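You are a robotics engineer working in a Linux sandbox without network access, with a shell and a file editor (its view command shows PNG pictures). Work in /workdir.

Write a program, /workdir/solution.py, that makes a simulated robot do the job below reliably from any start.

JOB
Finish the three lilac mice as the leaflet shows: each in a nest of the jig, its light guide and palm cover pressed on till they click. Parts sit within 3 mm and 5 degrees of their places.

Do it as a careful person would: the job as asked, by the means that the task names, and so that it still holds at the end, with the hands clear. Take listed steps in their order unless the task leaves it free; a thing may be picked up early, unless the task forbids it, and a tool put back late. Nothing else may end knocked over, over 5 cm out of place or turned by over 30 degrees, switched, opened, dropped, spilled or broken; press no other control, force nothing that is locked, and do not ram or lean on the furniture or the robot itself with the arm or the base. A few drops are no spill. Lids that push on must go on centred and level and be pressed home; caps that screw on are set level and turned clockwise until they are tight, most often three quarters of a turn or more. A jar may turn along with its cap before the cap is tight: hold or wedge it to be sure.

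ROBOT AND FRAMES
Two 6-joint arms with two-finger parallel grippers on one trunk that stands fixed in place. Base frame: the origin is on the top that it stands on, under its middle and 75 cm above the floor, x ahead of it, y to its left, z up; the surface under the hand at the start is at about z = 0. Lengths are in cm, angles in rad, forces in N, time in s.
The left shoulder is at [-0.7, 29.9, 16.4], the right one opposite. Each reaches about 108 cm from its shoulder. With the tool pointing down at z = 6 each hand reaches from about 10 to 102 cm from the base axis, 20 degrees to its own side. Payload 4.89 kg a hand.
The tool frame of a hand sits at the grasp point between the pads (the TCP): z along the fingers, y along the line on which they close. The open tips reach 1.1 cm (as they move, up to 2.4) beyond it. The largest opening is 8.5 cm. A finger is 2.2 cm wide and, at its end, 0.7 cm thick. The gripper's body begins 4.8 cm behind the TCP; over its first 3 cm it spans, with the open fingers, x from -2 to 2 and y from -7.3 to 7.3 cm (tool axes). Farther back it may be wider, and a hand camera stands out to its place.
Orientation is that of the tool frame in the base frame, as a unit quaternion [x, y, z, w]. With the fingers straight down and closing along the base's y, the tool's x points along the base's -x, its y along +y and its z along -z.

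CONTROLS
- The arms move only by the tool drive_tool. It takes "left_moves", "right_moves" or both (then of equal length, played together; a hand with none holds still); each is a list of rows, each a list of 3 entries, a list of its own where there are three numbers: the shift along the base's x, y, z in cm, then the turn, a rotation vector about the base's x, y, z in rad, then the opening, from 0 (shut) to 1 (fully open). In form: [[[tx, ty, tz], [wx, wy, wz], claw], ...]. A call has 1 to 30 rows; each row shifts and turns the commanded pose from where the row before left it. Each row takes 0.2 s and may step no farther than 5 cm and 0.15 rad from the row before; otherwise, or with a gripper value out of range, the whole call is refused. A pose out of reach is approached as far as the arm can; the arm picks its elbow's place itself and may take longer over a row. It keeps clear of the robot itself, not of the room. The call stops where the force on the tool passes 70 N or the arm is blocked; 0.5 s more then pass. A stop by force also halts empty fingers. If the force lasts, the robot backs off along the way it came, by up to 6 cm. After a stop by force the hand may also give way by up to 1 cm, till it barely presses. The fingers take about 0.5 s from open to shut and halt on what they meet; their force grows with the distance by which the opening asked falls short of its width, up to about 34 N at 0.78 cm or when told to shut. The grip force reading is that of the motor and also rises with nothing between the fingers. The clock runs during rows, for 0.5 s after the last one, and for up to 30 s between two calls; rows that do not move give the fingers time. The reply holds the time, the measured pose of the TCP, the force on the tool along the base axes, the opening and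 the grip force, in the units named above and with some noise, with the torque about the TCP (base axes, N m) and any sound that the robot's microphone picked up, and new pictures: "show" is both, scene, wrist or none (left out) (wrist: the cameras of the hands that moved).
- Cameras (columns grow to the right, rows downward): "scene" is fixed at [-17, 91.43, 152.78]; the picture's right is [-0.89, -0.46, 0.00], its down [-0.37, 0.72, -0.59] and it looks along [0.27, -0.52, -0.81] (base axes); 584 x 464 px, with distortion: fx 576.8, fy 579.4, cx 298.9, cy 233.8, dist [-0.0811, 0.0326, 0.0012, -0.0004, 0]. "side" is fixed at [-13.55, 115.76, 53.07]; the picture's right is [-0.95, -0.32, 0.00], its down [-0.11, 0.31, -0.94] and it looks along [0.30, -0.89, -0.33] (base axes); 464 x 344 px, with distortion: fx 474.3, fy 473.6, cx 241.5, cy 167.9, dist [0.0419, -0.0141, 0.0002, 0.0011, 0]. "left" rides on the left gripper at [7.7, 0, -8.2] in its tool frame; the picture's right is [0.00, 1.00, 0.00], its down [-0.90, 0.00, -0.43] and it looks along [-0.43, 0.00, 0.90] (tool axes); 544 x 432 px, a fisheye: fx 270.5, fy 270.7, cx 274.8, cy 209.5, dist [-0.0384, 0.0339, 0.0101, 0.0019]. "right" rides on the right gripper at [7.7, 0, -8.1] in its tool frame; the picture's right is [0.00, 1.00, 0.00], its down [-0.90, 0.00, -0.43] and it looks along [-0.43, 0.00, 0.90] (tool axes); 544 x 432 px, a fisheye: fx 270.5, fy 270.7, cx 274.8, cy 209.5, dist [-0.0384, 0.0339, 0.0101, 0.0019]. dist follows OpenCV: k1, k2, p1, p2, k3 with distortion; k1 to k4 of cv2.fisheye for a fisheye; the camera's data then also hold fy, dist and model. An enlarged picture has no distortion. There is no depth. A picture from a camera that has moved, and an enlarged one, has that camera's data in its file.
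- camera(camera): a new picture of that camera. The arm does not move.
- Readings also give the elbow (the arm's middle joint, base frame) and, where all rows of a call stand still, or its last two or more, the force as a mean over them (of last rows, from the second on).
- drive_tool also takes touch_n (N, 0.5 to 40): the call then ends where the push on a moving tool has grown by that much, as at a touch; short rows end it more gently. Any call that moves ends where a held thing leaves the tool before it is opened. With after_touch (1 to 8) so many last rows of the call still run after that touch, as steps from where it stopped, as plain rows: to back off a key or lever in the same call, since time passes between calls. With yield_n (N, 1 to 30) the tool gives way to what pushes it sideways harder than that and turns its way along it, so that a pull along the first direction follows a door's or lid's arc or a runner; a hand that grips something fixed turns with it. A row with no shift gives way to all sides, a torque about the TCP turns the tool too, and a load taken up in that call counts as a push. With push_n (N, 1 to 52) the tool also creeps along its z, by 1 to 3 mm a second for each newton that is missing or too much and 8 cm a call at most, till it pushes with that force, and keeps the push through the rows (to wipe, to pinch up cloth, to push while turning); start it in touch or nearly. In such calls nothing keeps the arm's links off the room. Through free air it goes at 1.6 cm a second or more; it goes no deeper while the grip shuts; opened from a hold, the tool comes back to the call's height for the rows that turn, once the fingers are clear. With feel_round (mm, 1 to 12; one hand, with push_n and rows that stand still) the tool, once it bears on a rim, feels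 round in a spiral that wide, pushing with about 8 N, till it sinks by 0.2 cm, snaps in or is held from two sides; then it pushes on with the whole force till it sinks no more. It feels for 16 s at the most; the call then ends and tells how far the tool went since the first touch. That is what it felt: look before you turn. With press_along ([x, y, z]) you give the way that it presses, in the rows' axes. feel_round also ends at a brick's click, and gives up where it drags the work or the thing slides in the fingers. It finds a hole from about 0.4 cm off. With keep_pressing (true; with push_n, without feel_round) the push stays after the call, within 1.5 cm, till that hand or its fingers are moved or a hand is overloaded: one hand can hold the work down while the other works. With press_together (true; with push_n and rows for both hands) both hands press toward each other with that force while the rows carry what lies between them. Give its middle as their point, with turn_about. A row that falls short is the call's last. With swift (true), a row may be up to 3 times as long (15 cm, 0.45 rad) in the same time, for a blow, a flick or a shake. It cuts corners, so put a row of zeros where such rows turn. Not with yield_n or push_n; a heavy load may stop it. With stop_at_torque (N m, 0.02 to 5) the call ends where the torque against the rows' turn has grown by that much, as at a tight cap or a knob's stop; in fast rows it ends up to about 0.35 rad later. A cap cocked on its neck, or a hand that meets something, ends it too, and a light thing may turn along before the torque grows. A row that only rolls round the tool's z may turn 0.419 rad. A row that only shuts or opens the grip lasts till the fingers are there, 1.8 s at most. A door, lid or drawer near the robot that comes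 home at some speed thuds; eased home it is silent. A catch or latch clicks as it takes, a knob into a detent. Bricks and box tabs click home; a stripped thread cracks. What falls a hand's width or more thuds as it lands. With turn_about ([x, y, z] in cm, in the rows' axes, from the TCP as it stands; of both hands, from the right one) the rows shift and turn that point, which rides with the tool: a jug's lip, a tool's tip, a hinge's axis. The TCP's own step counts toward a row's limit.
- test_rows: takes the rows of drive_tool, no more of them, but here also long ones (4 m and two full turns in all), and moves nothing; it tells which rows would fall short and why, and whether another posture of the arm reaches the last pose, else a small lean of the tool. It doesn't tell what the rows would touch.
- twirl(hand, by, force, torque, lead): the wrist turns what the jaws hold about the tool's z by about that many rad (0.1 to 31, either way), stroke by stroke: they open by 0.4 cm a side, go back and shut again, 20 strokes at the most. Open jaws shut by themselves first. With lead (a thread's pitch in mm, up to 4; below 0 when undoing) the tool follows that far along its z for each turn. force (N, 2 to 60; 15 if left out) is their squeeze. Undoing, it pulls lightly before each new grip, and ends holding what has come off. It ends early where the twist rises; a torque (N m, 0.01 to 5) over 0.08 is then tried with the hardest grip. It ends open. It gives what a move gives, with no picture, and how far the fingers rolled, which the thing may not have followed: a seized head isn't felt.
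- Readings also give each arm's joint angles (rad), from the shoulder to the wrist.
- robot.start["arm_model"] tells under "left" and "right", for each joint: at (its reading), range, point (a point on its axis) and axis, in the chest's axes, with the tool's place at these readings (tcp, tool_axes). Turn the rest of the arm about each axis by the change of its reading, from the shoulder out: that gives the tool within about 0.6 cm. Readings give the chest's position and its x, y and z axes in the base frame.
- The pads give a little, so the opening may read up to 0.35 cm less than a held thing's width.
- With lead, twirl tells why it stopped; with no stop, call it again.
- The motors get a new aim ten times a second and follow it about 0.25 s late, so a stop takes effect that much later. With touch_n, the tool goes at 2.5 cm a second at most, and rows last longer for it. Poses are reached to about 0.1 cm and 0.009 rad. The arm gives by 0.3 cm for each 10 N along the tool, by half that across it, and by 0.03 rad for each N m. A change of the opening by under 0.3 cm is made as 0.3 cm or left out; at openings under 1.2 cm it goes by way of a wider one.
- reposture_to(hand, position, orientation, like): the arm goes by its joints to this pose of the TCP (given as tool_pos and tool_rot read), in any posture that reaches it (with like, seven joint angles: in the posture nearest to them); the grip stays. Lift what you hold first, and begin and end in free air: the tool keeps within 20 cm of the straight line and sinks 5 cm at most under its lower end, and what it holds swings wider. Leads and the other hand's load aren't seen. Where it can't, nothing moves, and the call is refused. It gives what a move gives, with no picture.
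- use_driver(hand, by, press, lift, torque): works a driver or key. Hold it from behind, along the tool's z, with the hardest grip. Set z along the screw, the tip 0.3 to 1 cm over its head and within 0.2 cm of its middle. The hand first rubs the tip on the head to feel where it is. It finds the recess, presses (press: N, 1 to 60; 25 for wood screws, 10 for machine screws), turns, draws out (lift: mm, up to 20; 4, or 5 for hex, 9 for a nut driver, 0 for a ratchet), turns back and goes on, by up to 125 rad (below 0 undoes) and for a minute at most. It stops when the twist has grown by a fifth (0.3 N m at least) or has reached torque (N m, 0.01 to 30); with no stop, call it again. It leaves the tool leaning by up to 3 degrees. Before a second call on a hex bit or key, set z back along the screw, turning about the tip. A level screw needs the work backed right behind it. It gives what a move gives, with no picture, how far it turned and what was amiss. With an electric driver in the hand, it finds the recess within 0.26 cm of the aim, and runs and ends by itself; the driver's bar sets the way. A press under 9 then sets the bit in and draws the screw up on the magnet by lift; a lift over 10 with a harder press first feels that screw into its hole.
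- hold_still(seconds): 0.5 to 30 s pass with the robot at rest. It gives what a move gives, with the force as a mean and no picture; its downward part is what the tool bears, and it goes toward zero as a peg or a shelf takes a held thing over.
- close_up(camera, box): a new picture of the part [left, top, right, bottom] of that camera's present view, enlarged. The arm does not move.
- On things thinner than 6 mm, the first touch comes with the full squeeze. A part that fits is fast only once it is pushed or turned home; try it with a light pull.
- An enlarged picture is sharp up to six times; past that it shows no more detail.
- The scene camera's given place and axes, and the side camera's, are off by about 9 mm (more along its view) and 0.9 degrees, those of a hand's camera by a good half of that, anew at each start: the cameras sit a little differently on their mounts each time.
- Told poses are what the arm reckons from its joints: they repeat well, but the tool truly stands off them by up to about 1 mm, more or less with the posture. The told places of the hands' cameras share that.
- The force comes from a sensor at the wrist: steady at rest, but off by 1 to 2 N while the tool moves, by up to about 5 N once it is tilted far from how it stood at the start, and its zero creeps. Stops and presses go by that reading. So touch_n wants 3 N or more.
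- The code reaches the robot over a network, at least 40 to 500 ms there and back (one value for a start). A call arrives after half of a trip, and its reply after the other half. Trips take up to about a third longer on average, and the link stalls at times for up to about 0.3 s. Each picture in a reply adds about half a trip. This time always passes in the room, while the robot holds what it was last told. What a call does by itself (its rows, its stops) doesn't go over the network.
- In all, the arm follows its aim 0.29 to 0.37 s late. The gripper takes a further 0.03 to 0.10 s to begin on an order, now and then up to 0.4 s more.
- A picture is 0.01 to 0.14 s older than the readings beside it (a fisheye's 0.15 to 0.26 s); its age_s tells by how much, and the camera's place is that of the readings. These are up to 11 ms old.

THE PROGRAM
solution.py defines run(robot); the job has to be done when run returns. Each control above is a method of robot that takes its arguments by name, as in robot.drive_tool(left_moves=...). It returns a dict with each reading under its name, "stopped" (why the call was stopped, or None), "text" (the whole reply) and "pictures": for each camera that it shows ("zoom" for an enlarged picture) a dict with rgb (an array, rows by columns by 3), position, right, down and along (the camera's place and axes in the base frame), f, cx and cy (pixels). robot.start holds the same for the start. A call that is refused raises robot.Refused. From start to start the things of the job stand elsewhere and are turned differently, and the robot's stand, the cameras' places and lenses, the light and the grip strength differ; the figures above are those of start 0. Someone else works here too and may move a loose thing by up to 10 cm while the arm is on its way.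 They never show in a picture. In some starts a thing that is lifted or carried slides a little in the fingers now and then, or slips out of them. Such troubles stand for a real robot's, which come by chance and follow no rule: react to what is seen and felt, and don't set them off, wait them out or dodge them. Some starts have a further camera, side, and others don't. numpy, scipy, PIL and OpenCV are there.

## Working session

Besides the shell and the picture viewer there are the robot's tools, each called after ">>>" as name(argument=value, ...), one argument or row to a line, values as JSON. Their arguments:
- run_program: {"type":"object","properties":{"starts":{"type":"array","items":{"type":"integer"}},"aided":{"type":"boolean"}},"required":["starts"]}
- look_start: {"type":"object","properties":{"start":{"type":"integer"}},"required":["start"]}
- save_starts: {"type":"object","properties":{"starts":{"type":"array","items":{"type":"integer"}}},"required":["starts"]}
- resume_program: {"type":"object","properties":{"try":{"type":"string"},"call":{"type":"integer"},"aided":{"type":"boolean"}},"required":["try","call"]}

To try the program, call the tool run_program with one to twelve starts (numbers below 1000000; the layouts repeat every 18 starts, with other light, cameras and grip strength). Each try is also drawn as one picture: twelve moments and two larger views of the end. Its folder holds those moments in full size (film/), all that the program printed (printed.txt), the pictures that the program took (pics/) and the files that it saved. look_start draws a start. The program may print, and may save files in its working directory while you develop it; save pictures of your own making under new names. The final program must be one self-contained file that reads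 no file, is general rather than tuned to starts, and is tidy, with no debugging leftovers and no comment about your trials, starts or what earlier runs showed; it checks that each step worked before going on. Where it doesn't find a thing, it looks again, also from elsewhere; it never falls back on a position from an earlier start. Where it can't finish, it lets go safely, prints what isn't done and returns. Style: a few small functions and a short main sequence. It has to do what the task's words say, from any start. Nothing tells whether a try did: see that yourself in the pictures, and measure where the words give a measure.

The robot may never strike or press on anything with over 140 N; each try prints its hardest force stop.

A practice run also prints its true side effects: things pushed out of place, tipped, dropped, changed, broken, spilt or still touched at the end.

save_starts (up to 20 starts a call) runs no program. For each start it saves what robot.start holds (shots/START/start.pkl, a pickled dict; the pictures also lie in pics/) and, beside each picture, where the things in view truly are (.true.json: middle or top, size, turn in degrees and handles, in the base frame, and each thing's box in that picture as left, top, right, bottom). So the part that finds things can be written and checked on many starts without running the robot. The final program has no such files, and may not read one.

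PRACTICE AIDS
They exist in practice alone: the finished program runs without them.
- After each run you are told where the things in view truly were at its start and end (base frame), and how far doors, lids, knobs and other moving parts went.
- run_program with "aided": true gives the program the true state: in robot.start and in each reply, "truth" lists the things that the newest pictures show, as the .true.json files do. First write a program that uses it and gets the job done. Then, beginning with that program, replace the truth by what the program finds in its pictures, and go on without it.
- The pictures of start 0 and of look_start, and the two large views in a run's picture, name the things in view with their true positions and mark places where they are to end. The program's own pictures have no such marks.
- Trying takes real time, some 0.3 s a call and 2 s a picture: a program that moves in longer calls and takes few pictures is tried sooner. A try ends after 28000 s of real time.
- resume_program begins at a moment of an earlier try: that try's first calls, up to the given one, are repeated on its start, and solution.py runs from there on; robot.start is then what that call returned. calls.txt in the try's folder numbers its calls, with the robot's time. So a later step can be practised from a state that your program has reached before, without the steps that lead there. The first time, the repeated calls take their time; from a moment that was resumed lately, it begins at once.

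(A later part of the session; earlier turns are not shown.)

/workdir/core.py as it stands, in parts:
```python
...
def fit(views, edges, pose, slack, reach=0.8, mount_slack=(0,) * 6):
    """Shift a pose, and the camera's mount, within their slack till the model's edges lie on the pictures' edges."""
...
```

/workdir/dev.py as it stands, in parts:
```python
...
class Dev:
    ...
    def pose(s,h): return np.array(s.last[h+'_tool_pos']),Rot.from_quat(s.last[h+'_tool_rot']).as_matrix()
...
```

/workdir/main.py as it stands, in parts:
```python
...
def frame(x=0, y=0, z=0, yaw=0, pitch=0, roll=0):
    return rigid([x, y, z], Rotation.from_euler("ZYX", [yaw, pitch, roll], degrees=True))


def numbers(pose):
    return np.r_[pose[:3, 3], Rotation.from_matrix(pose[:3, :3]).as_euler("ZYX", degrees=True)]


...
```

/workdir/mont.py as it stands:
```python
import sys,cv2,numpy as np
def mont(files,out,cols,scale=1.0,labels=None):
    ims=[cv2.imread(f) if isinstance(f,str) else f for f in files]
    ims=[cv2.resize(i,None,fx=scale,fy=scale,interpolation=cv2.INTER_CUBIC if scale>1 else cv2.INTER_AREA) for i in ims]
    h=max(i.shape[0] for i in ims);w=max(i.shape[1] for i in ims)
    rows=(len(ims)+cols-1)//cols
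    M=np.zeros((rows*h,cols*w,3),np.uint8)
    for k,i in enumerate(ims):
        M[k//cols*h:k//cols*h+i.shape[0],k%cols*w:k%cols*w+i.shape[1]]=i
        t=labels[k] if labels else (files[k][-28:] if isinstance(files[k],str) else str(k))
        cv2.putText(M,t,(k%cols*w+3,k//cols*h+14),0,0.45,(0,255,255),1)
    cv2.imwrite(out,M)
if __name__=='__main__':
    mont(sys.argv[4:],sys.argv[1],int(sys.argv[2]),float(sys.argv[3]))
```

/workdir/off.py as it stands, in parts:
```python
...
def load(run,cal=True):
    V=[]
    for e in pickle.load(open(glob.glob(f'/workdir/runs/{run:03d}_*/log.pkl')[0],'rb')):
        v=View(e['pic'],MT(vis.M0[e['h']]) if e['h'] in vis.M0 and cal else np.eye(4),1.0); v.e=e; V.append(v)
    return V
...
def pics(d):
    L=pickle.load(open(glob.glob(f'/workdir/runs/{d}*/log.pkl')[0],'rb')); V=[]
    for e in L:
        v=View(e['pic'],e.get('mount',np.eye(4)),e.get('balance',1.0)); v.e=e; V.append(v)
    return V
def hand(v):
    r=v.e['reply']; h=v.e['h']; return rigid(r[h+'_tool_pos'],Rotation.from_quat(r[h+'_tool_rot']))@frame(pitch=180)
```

View /workdir/v/a.png

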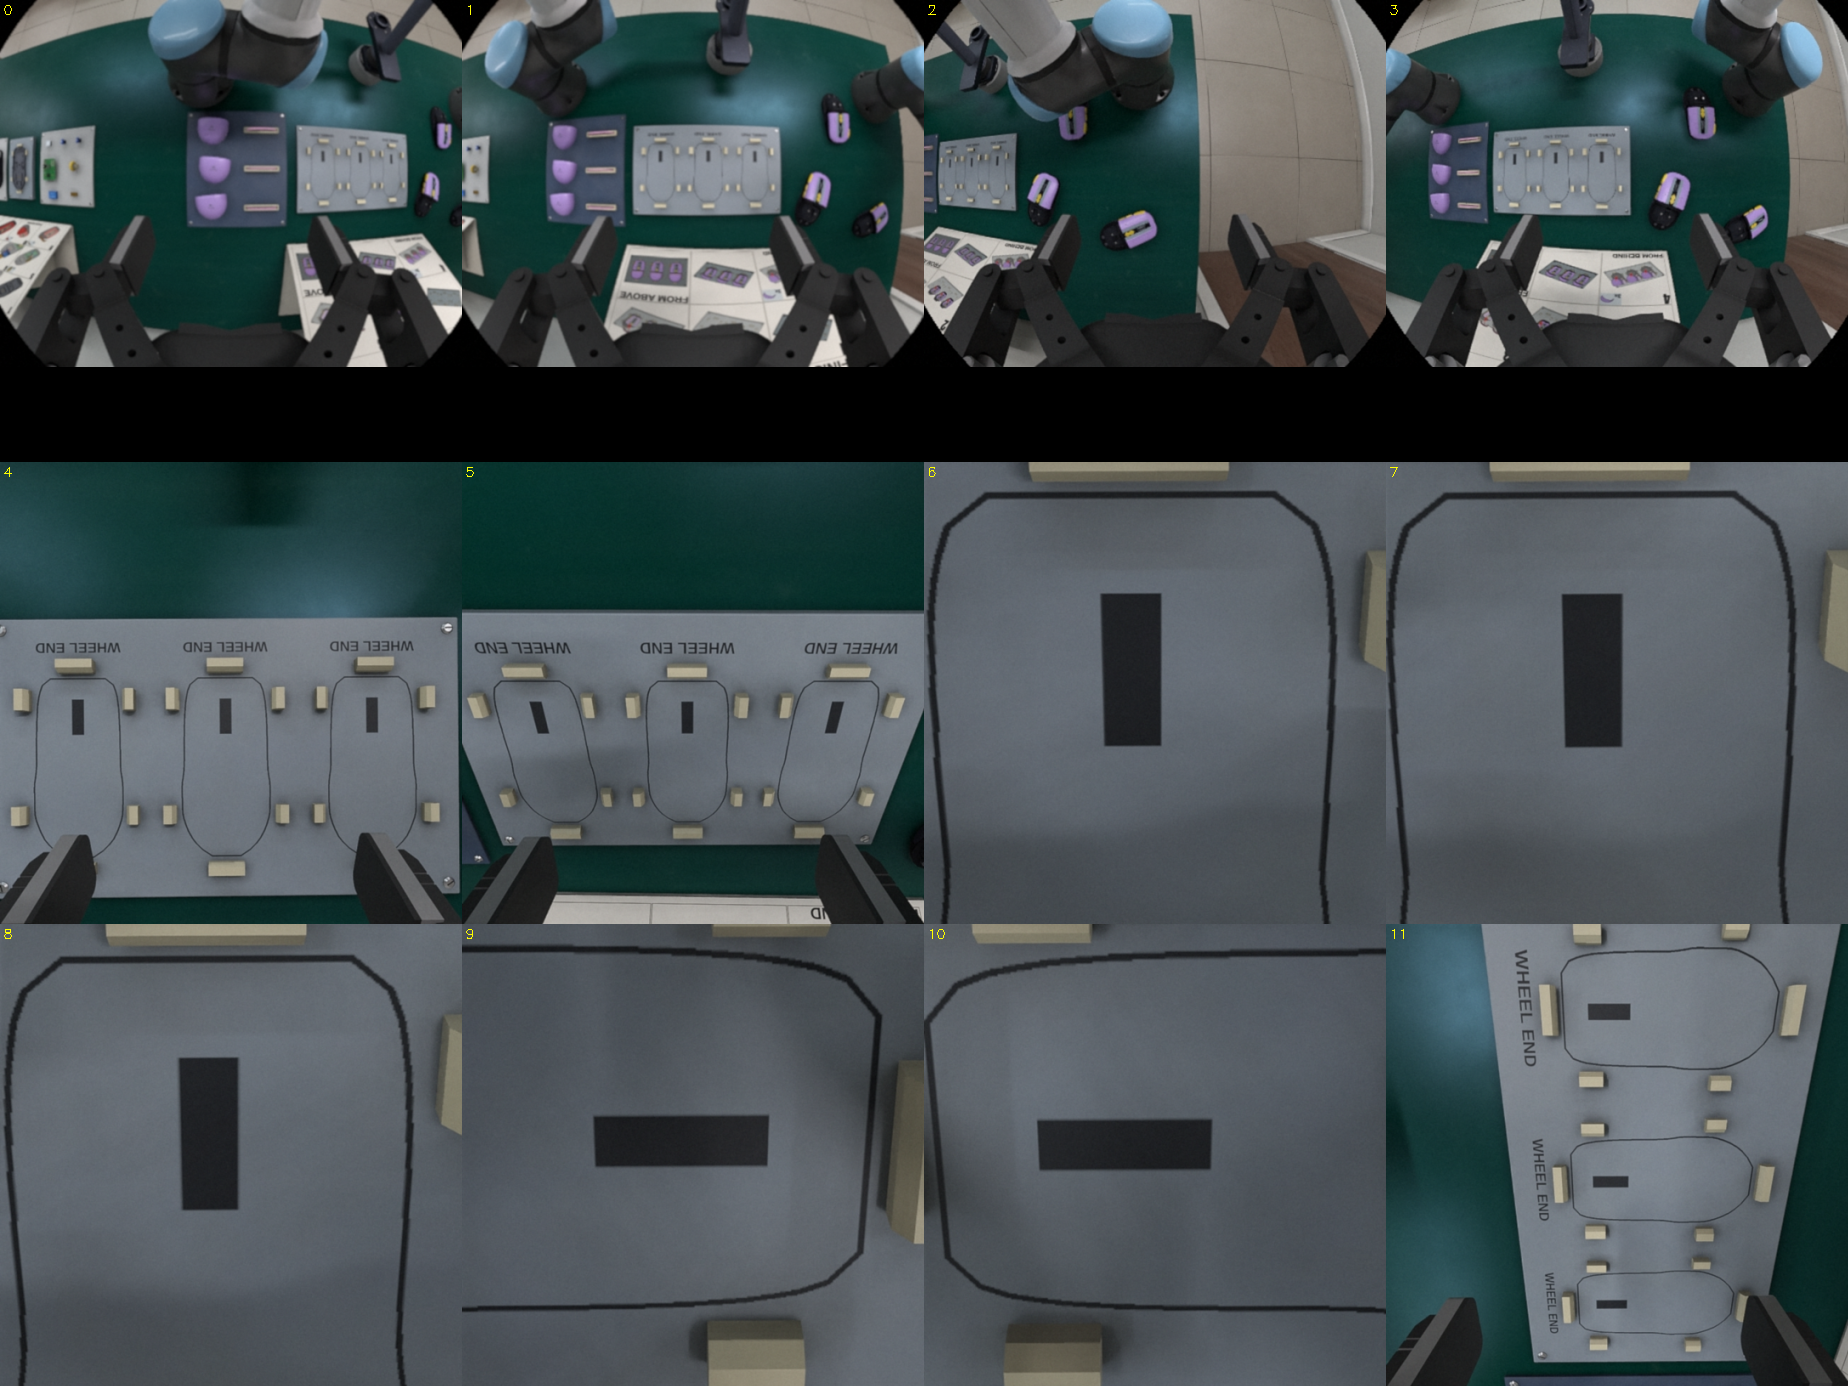

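```bash
cd /workdir; cat > t.py <<'E'
from off import *
np.set_printoptions(precision=3)
V=pics('018')
for h in('left',):
    W=[v for v in V if v.e['h']==h]
    E=np.array([numbers(inv(hand(v))@v.pose@frame(0,0,0,0,0,0)) for v in W]); m=E.mean(0)
    for v,e in zip(W,E): print(v.e['n'],numbers(hand(v)),(e-m),hand(v)[:3,:3]@(e-m)[:3],v.lens.get('age_s'))
print(W[3].lens['position'],W[3].e['reply'])
E
python3 t.py; sed -n 20,40p runs/018_start33/spy.txt
```

```text
53 [32.08  45.    38.02   0.151 25.182  0.151] [ 0.039 -0.014  0.054  0.061 -0.01   0.035] [ 0.058 -0.014  0.032] 0.261
55 [31.95   8.02  37.97   0.055 25.182  0.247] [ 0.051 -0.017  0.027 -0.057  0.011 -0.017] [ 0.058 -0.017  0.002] 0.252
58 [31.07  -5.03  15.53  -0.247 24.958 -0.055] [ 0.052 -0.037  0.052  0.056  0.002 -0.016] [ 0.069 -0.038  0.026] 0.26
61 [ 21.55   -4.98   16.81    0.242 -10.098  -0.136] [-0.001 -0.016 -0.034 -0.038 -0.02  -0.027] [ 0.005 -0.016 -0.034] 0.238
64 [ 24.25  -14.92    6.     -0.115  -0.     -0.344] [ 0.011 -0.008 -0.007  0.023 -0.053  0.009] [ 0.011 -0.008 -0.007] 0.249
67 [24.34   4.92   5.99  -0.114  0.229  0.114] [-0.011 -0.014 -0.007  0.015  0.019 -0.06 ] [-0.011 -0.014 -0.007] 0.248
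70 [24.26  -4.95   6.01   0.    -0.344  0.   ] [ 0.019 -0.035 -0.031 -0.046 -0.018 -0.038] [ 0.019 -0.035 -0.031] 0.247
73 [24.32  -4.97   6.    90.162 -0.     0.162] [-0.149  0.     0.004 -0.04   0.068 -0.033] [ 0.    -0.149  0.004] 0.233
77 [ 24.29   -4.94    5.97  -90.     -0.081  -0.081] [ 0.023  0.134 -0.026  0.043  0.067  0.024] [ 0.134 -0.023 -0.026] 0.234
80 [ 24.33   -5.05   17.03  -90.      0.243  -0.081] [0.047 0.104 0.001 0.04  0.014 0.116] [ 0.104 -0.047  0.001] 0.242
84 [24.25  -5.    17.03  89.676 -0.081  0.081] [-0.147 -0.057  0.005  0.011 -0.003  0.003] [ 0.057 -0.147  0.004] 0.251
87 [27.25  -5.03   7.31   0.247 25.07   0.055] [ 0.075 -0.022  0.023  0.01  -0.022  0.015] [ 0.078 -0.022 -0.011] 0.26
90 [ 21.95   -5.04    7.64    0.162 -19.923  -0.261] [-0.018 -0.023 -0.019 -0.109 -0.073 -0.015] [-0.01  -0.023 -0.024] 0.237
93 [24.27  -5.03  16.94  -0.229 -0.114  0.229] [ 0.007  0.007 -0.041  0.031  0.017  0.005] [ 0.008  0.007 -0.041] 0.256
[12.63 -5.08 23.37] {'stopped': None, 'time': 131.8, 'left_tool_pos': [21.55, -4.98, 16.81], 'left_tool_rot': [-0.002, 0.996, -0.001, 0.088], 'left_ft_force': [-0.7, 0.3, 0.5], 'left_mean force': [-0.56, 0.29, 0.25], 'left_torque': [-0.03, -0.08, 0.01], 'left_width': 8.52, 'left_grasp_force': 0.1, 'left_joint angles': [1.054, 0.052, 0.0, 2.028, 2.169, 1.723, 1.051], 'left_elbow': [6.51, 39.78, 58.81], 'right_tool_pos': [-13.93, -76.73, 38.05], 'right_tool_rot': [0.498, 0.867, -0.002, -0.001], 'right_ft_force': [-0.1, 0.2, -0.2], 'right_mean force': [-0.12, 0.12, -0.43], 'right_torque': [-0.02, -0.03, -0.01], 'right_width': 8.52, 'right_grasp_force': 0.0, 'right_joint angles': [-2.433, -0.269, 0.0, 1.716, 1.454, 1.573, -1.389], 'right_elbow': [14.99, -35.21, 57.4], "left joints allow a turn about the tool's z of": [4.014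, -1.92], 'chest position': [0.01, -0.02, 16.42], 'chest axes': [[1.0, 0.0, 0.0], [0.0, 1.0, 0.0], [0.0, 0.0, 1.0]]}
28   test every row is in reach
29    r 30  t 62.1 p [32.02, -5.03, 10.51] F [0.0, 0.3, -0.3] w 8.52 g 0.0 
30    r 8  t 64.8 p [24.27, -5.0, 6.01] F [0.0, 0.0, -0.7] w 8.52 g 0.1 
32   test every row is in reach
33    r 7  t 68.0 p [24.33, -4.99, 17.01] F [0.2, 0.0, -0.5] w 8.52 g 0.0 
35   test every row is in reach
36    r 30  t 75.9 p [29.48, -5.02, 16.97] F [0.3, 0.6, -0.4] w 8.52 g 0.1 
37    r 6  t 78.2 p [24.36, -4.98, 17.02] F [0.0, -0.2, -0.3] w 8.52 g 0.0 
39   test every row is in reach
40    r 26  t 85.2 p [27.22, -5.0, 7.29] F [-0.6, 0.0, 1.0] w 8.52 g 0.1 
42   test every row is in reach
43    r 10  t 89.2 p [21.96, -5.0, 7.53] F [1.2, 0.3, -0.7] w 8.52 g 0.1 
45   test every row is in reach
46    r 6  t 92.4 p [24.22, -5.01, 17.08] F [-0.1, 0.5, -0.9] w 8.52 g 0.1 
48    r 9  t 95.8 p [24.2, -5.04, 37.94] F [0.1, 0.6, -0.5] w 8.52 g 0.0 
49    r 24  t 101.6 p [46.02, -41.9, 38.05] F [-0.4, 0.3, -0.2] w 8.52 g 0.0 
50    r 27  t 108.1 p [-13.94, -76.73, 38.05] F [0.1, 0.0, -0.7] w 8.52 g 0.0 
51    l 27  t 114.5 p [45.94, 42.02, 37.92] F [-0.2, 0.5, 0.2] w 8.52 g 0.1 
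52    l 14  t 118.3 p [32.08, 45.0, 38.02] F [0.0, -0.3, 0.0] w 8.52 g 0.0 
54    l 18  t 123.4 p [31.95, 8.02, 37.97] F [0.5, 0.2, -0.3] w 8.52 g 0.0 
56   test every row is in reach
```

```bash
cd /workdir; cat > t.py <<'E'
from off import *
np.set_printoptions(precision=3)
V=pics('018')
for h in('left','right'):
    W=[v for v in V if v.e['h']==h]
    A=np.concatenate([np.c_[v.pose[:3,:3],np.eye(3)] for v in W]); b=np.concatenate([v.pose[:3,3]-hand(v)[:3,3] for v in W])
    x=np.linalg.lstsq(A,b,rcond=None)[0]; print(h,x); print((b-A@x).reshape(-1,3).T)
    C=[v for v in W if v.e['tag']=='cal']
    for mode in(0,1):
        if mode:
            for v in C: v.pose[:3,3]=hand(v)[:3,3]+v.pose[:3,:3]@x[:3]
        J=frame(27.3,-5.3,1)
        for k in range(2):
            f=fit(C,jig_edges,J,[1,1,.15,3,.2,.2],1.2,[.6,.6,.6,.6,.6,.6]); J=f.pose
        print(numbers(J),numbers(f.shift))
        for v in C: v.pose=v.pose@f.shift
        print(np.array([numbers(inv(J)@fit([v],jig_edges,J,[.3,.3,0,0,0,0],.2).pose)[:2] for v in C]).T)
        for v in C: v.pose=v.pose@inv(f.shift)
for run in(5,3):
  for h in('left','right'):
    W=[v for v in load(run,False) if v.e['h']==h]
    A=np.concatenate([np.c_[v.pose[:3,:3],np.eye(3)] for v in W]); b=np.concatenate([v.pose[:3,3]-v.e['pose'][0] for v in W])
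    x=np.linalg.lstsq(A,b,rcond=None)[0]; print(run,h,x,(b-A@x).std())
E
python3 t.py
```

```text
left [ -0.006  -3.436 -10.669   0.077  -0.074  -0.105]
[[-0.011 -0.001  0.011  0.009 -0.006 -0.019  0.01  -0.009 -0.    -0.023  0.031  0.014  0.004 -0.009]
 [ 0.017 -0.004 -0.009  0.003  0.023  0.007 -0.017 -0.009 -0.007 -0.017 -0.012  0.004 -0.007  0.03 ]
 [ 0.023 -0.004  0.02  -0.007  0.002  0.011 -0.015  0.018 -0.019 -0.005  0.014 -0.019  0.015 -0.032]]
[26.932 -5.088  0.955  0.053 -0.003  0.062] [ 0.103  0.276 -0.589  0.279  0.544  0.499]
[[-0.007 -0.009 -0.003  0.01   0.015 -0.006  0.017 -0.003  0.016  0.025  0.001 -0.04 ]
 [-0.014  0.004  0.023 -0.005  0.001  0.006  0.011 -0.007  0.    -0.011 -0.004  0.011]]
[26.845 -5.009  1.048  0.018  0.02   0.032] [ 0.107  0.26  -0.574  0.321  0.548  0.471]
[[-0.008 -0.     0.01   0.025  0.019  0.009  0.031  0.039 -0.013  0.013 -0.008 -0.009]
 [-0.     0.007 -0.001 -0.013  0.017 -0.006  0.006  0.001  0.006 -0.016  0.002 -0.014]]
right [  0.014  -3.433 -10.68    0.05   -0.084  -0.08 ]
[[ 0.006  0.01  -0.031  0.005  0.005 -0.006 -0.008  0.001  0.013 -0.012 -0.007  0.018 -0.001  0.008]
 [ 0.004 -0.017 -0.009  0.02   0.008  0.013  0.002  0.006  0.019 -0.01  -0.008 -0.029 -0.02   0.021]
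 [ 0.003 -0.009 -0.006 -0.002  0.017  0.016 -0.016  0.003 -0.013 -0.014 -0.01   0.011  0.013  0.007]]
[26.967 -5.058  1.     0.058  0.002  0.055] [ 0.074  0.193 -0.062 -0.027  0.29   0.138]
[[ 0.002  0.024 -0.006  0.001 -0.008 -0.011 -0.003 -0.022  0.     0.018  0.026  0.003]
 [-0.008  0.001  0.002  0.043 -0.001  0.002  0.011 -0.    -0.004 -0.009  0.     0.036]]
[26.917 -4.973  1.038 -0.029  0.007  0.068] [ 0.068  0.174 -0.017  0.076  0.295  0.141]
[[ 0.013  0.026 -0.007 -0.021  0.006 -0.005 -0.021 -0.007  0.004 -0.02   0.027 -0.008]
 [-0.001 -0.017 -0.017  0.02  -0.014 -0.014 -0.016  0.003 -0.001  0.011  0.011  0.015]]
5 left [  0.015  -3.418 -10.703   0.068  -0.07   -0.117] 0.023774456752969134
5 right [  0.011  -3.429 -10.692   0.06   -0.069  -0.08 ] 0.015912432516136277
3 left [  0.011  -3.433 -10.665   0.066  -0.058  -0.092] 0.016786338903178488
3 right [  0.007  -3.431 -10.626   0.039  -0.06   -0.01 ] 0.014572836639723495
```

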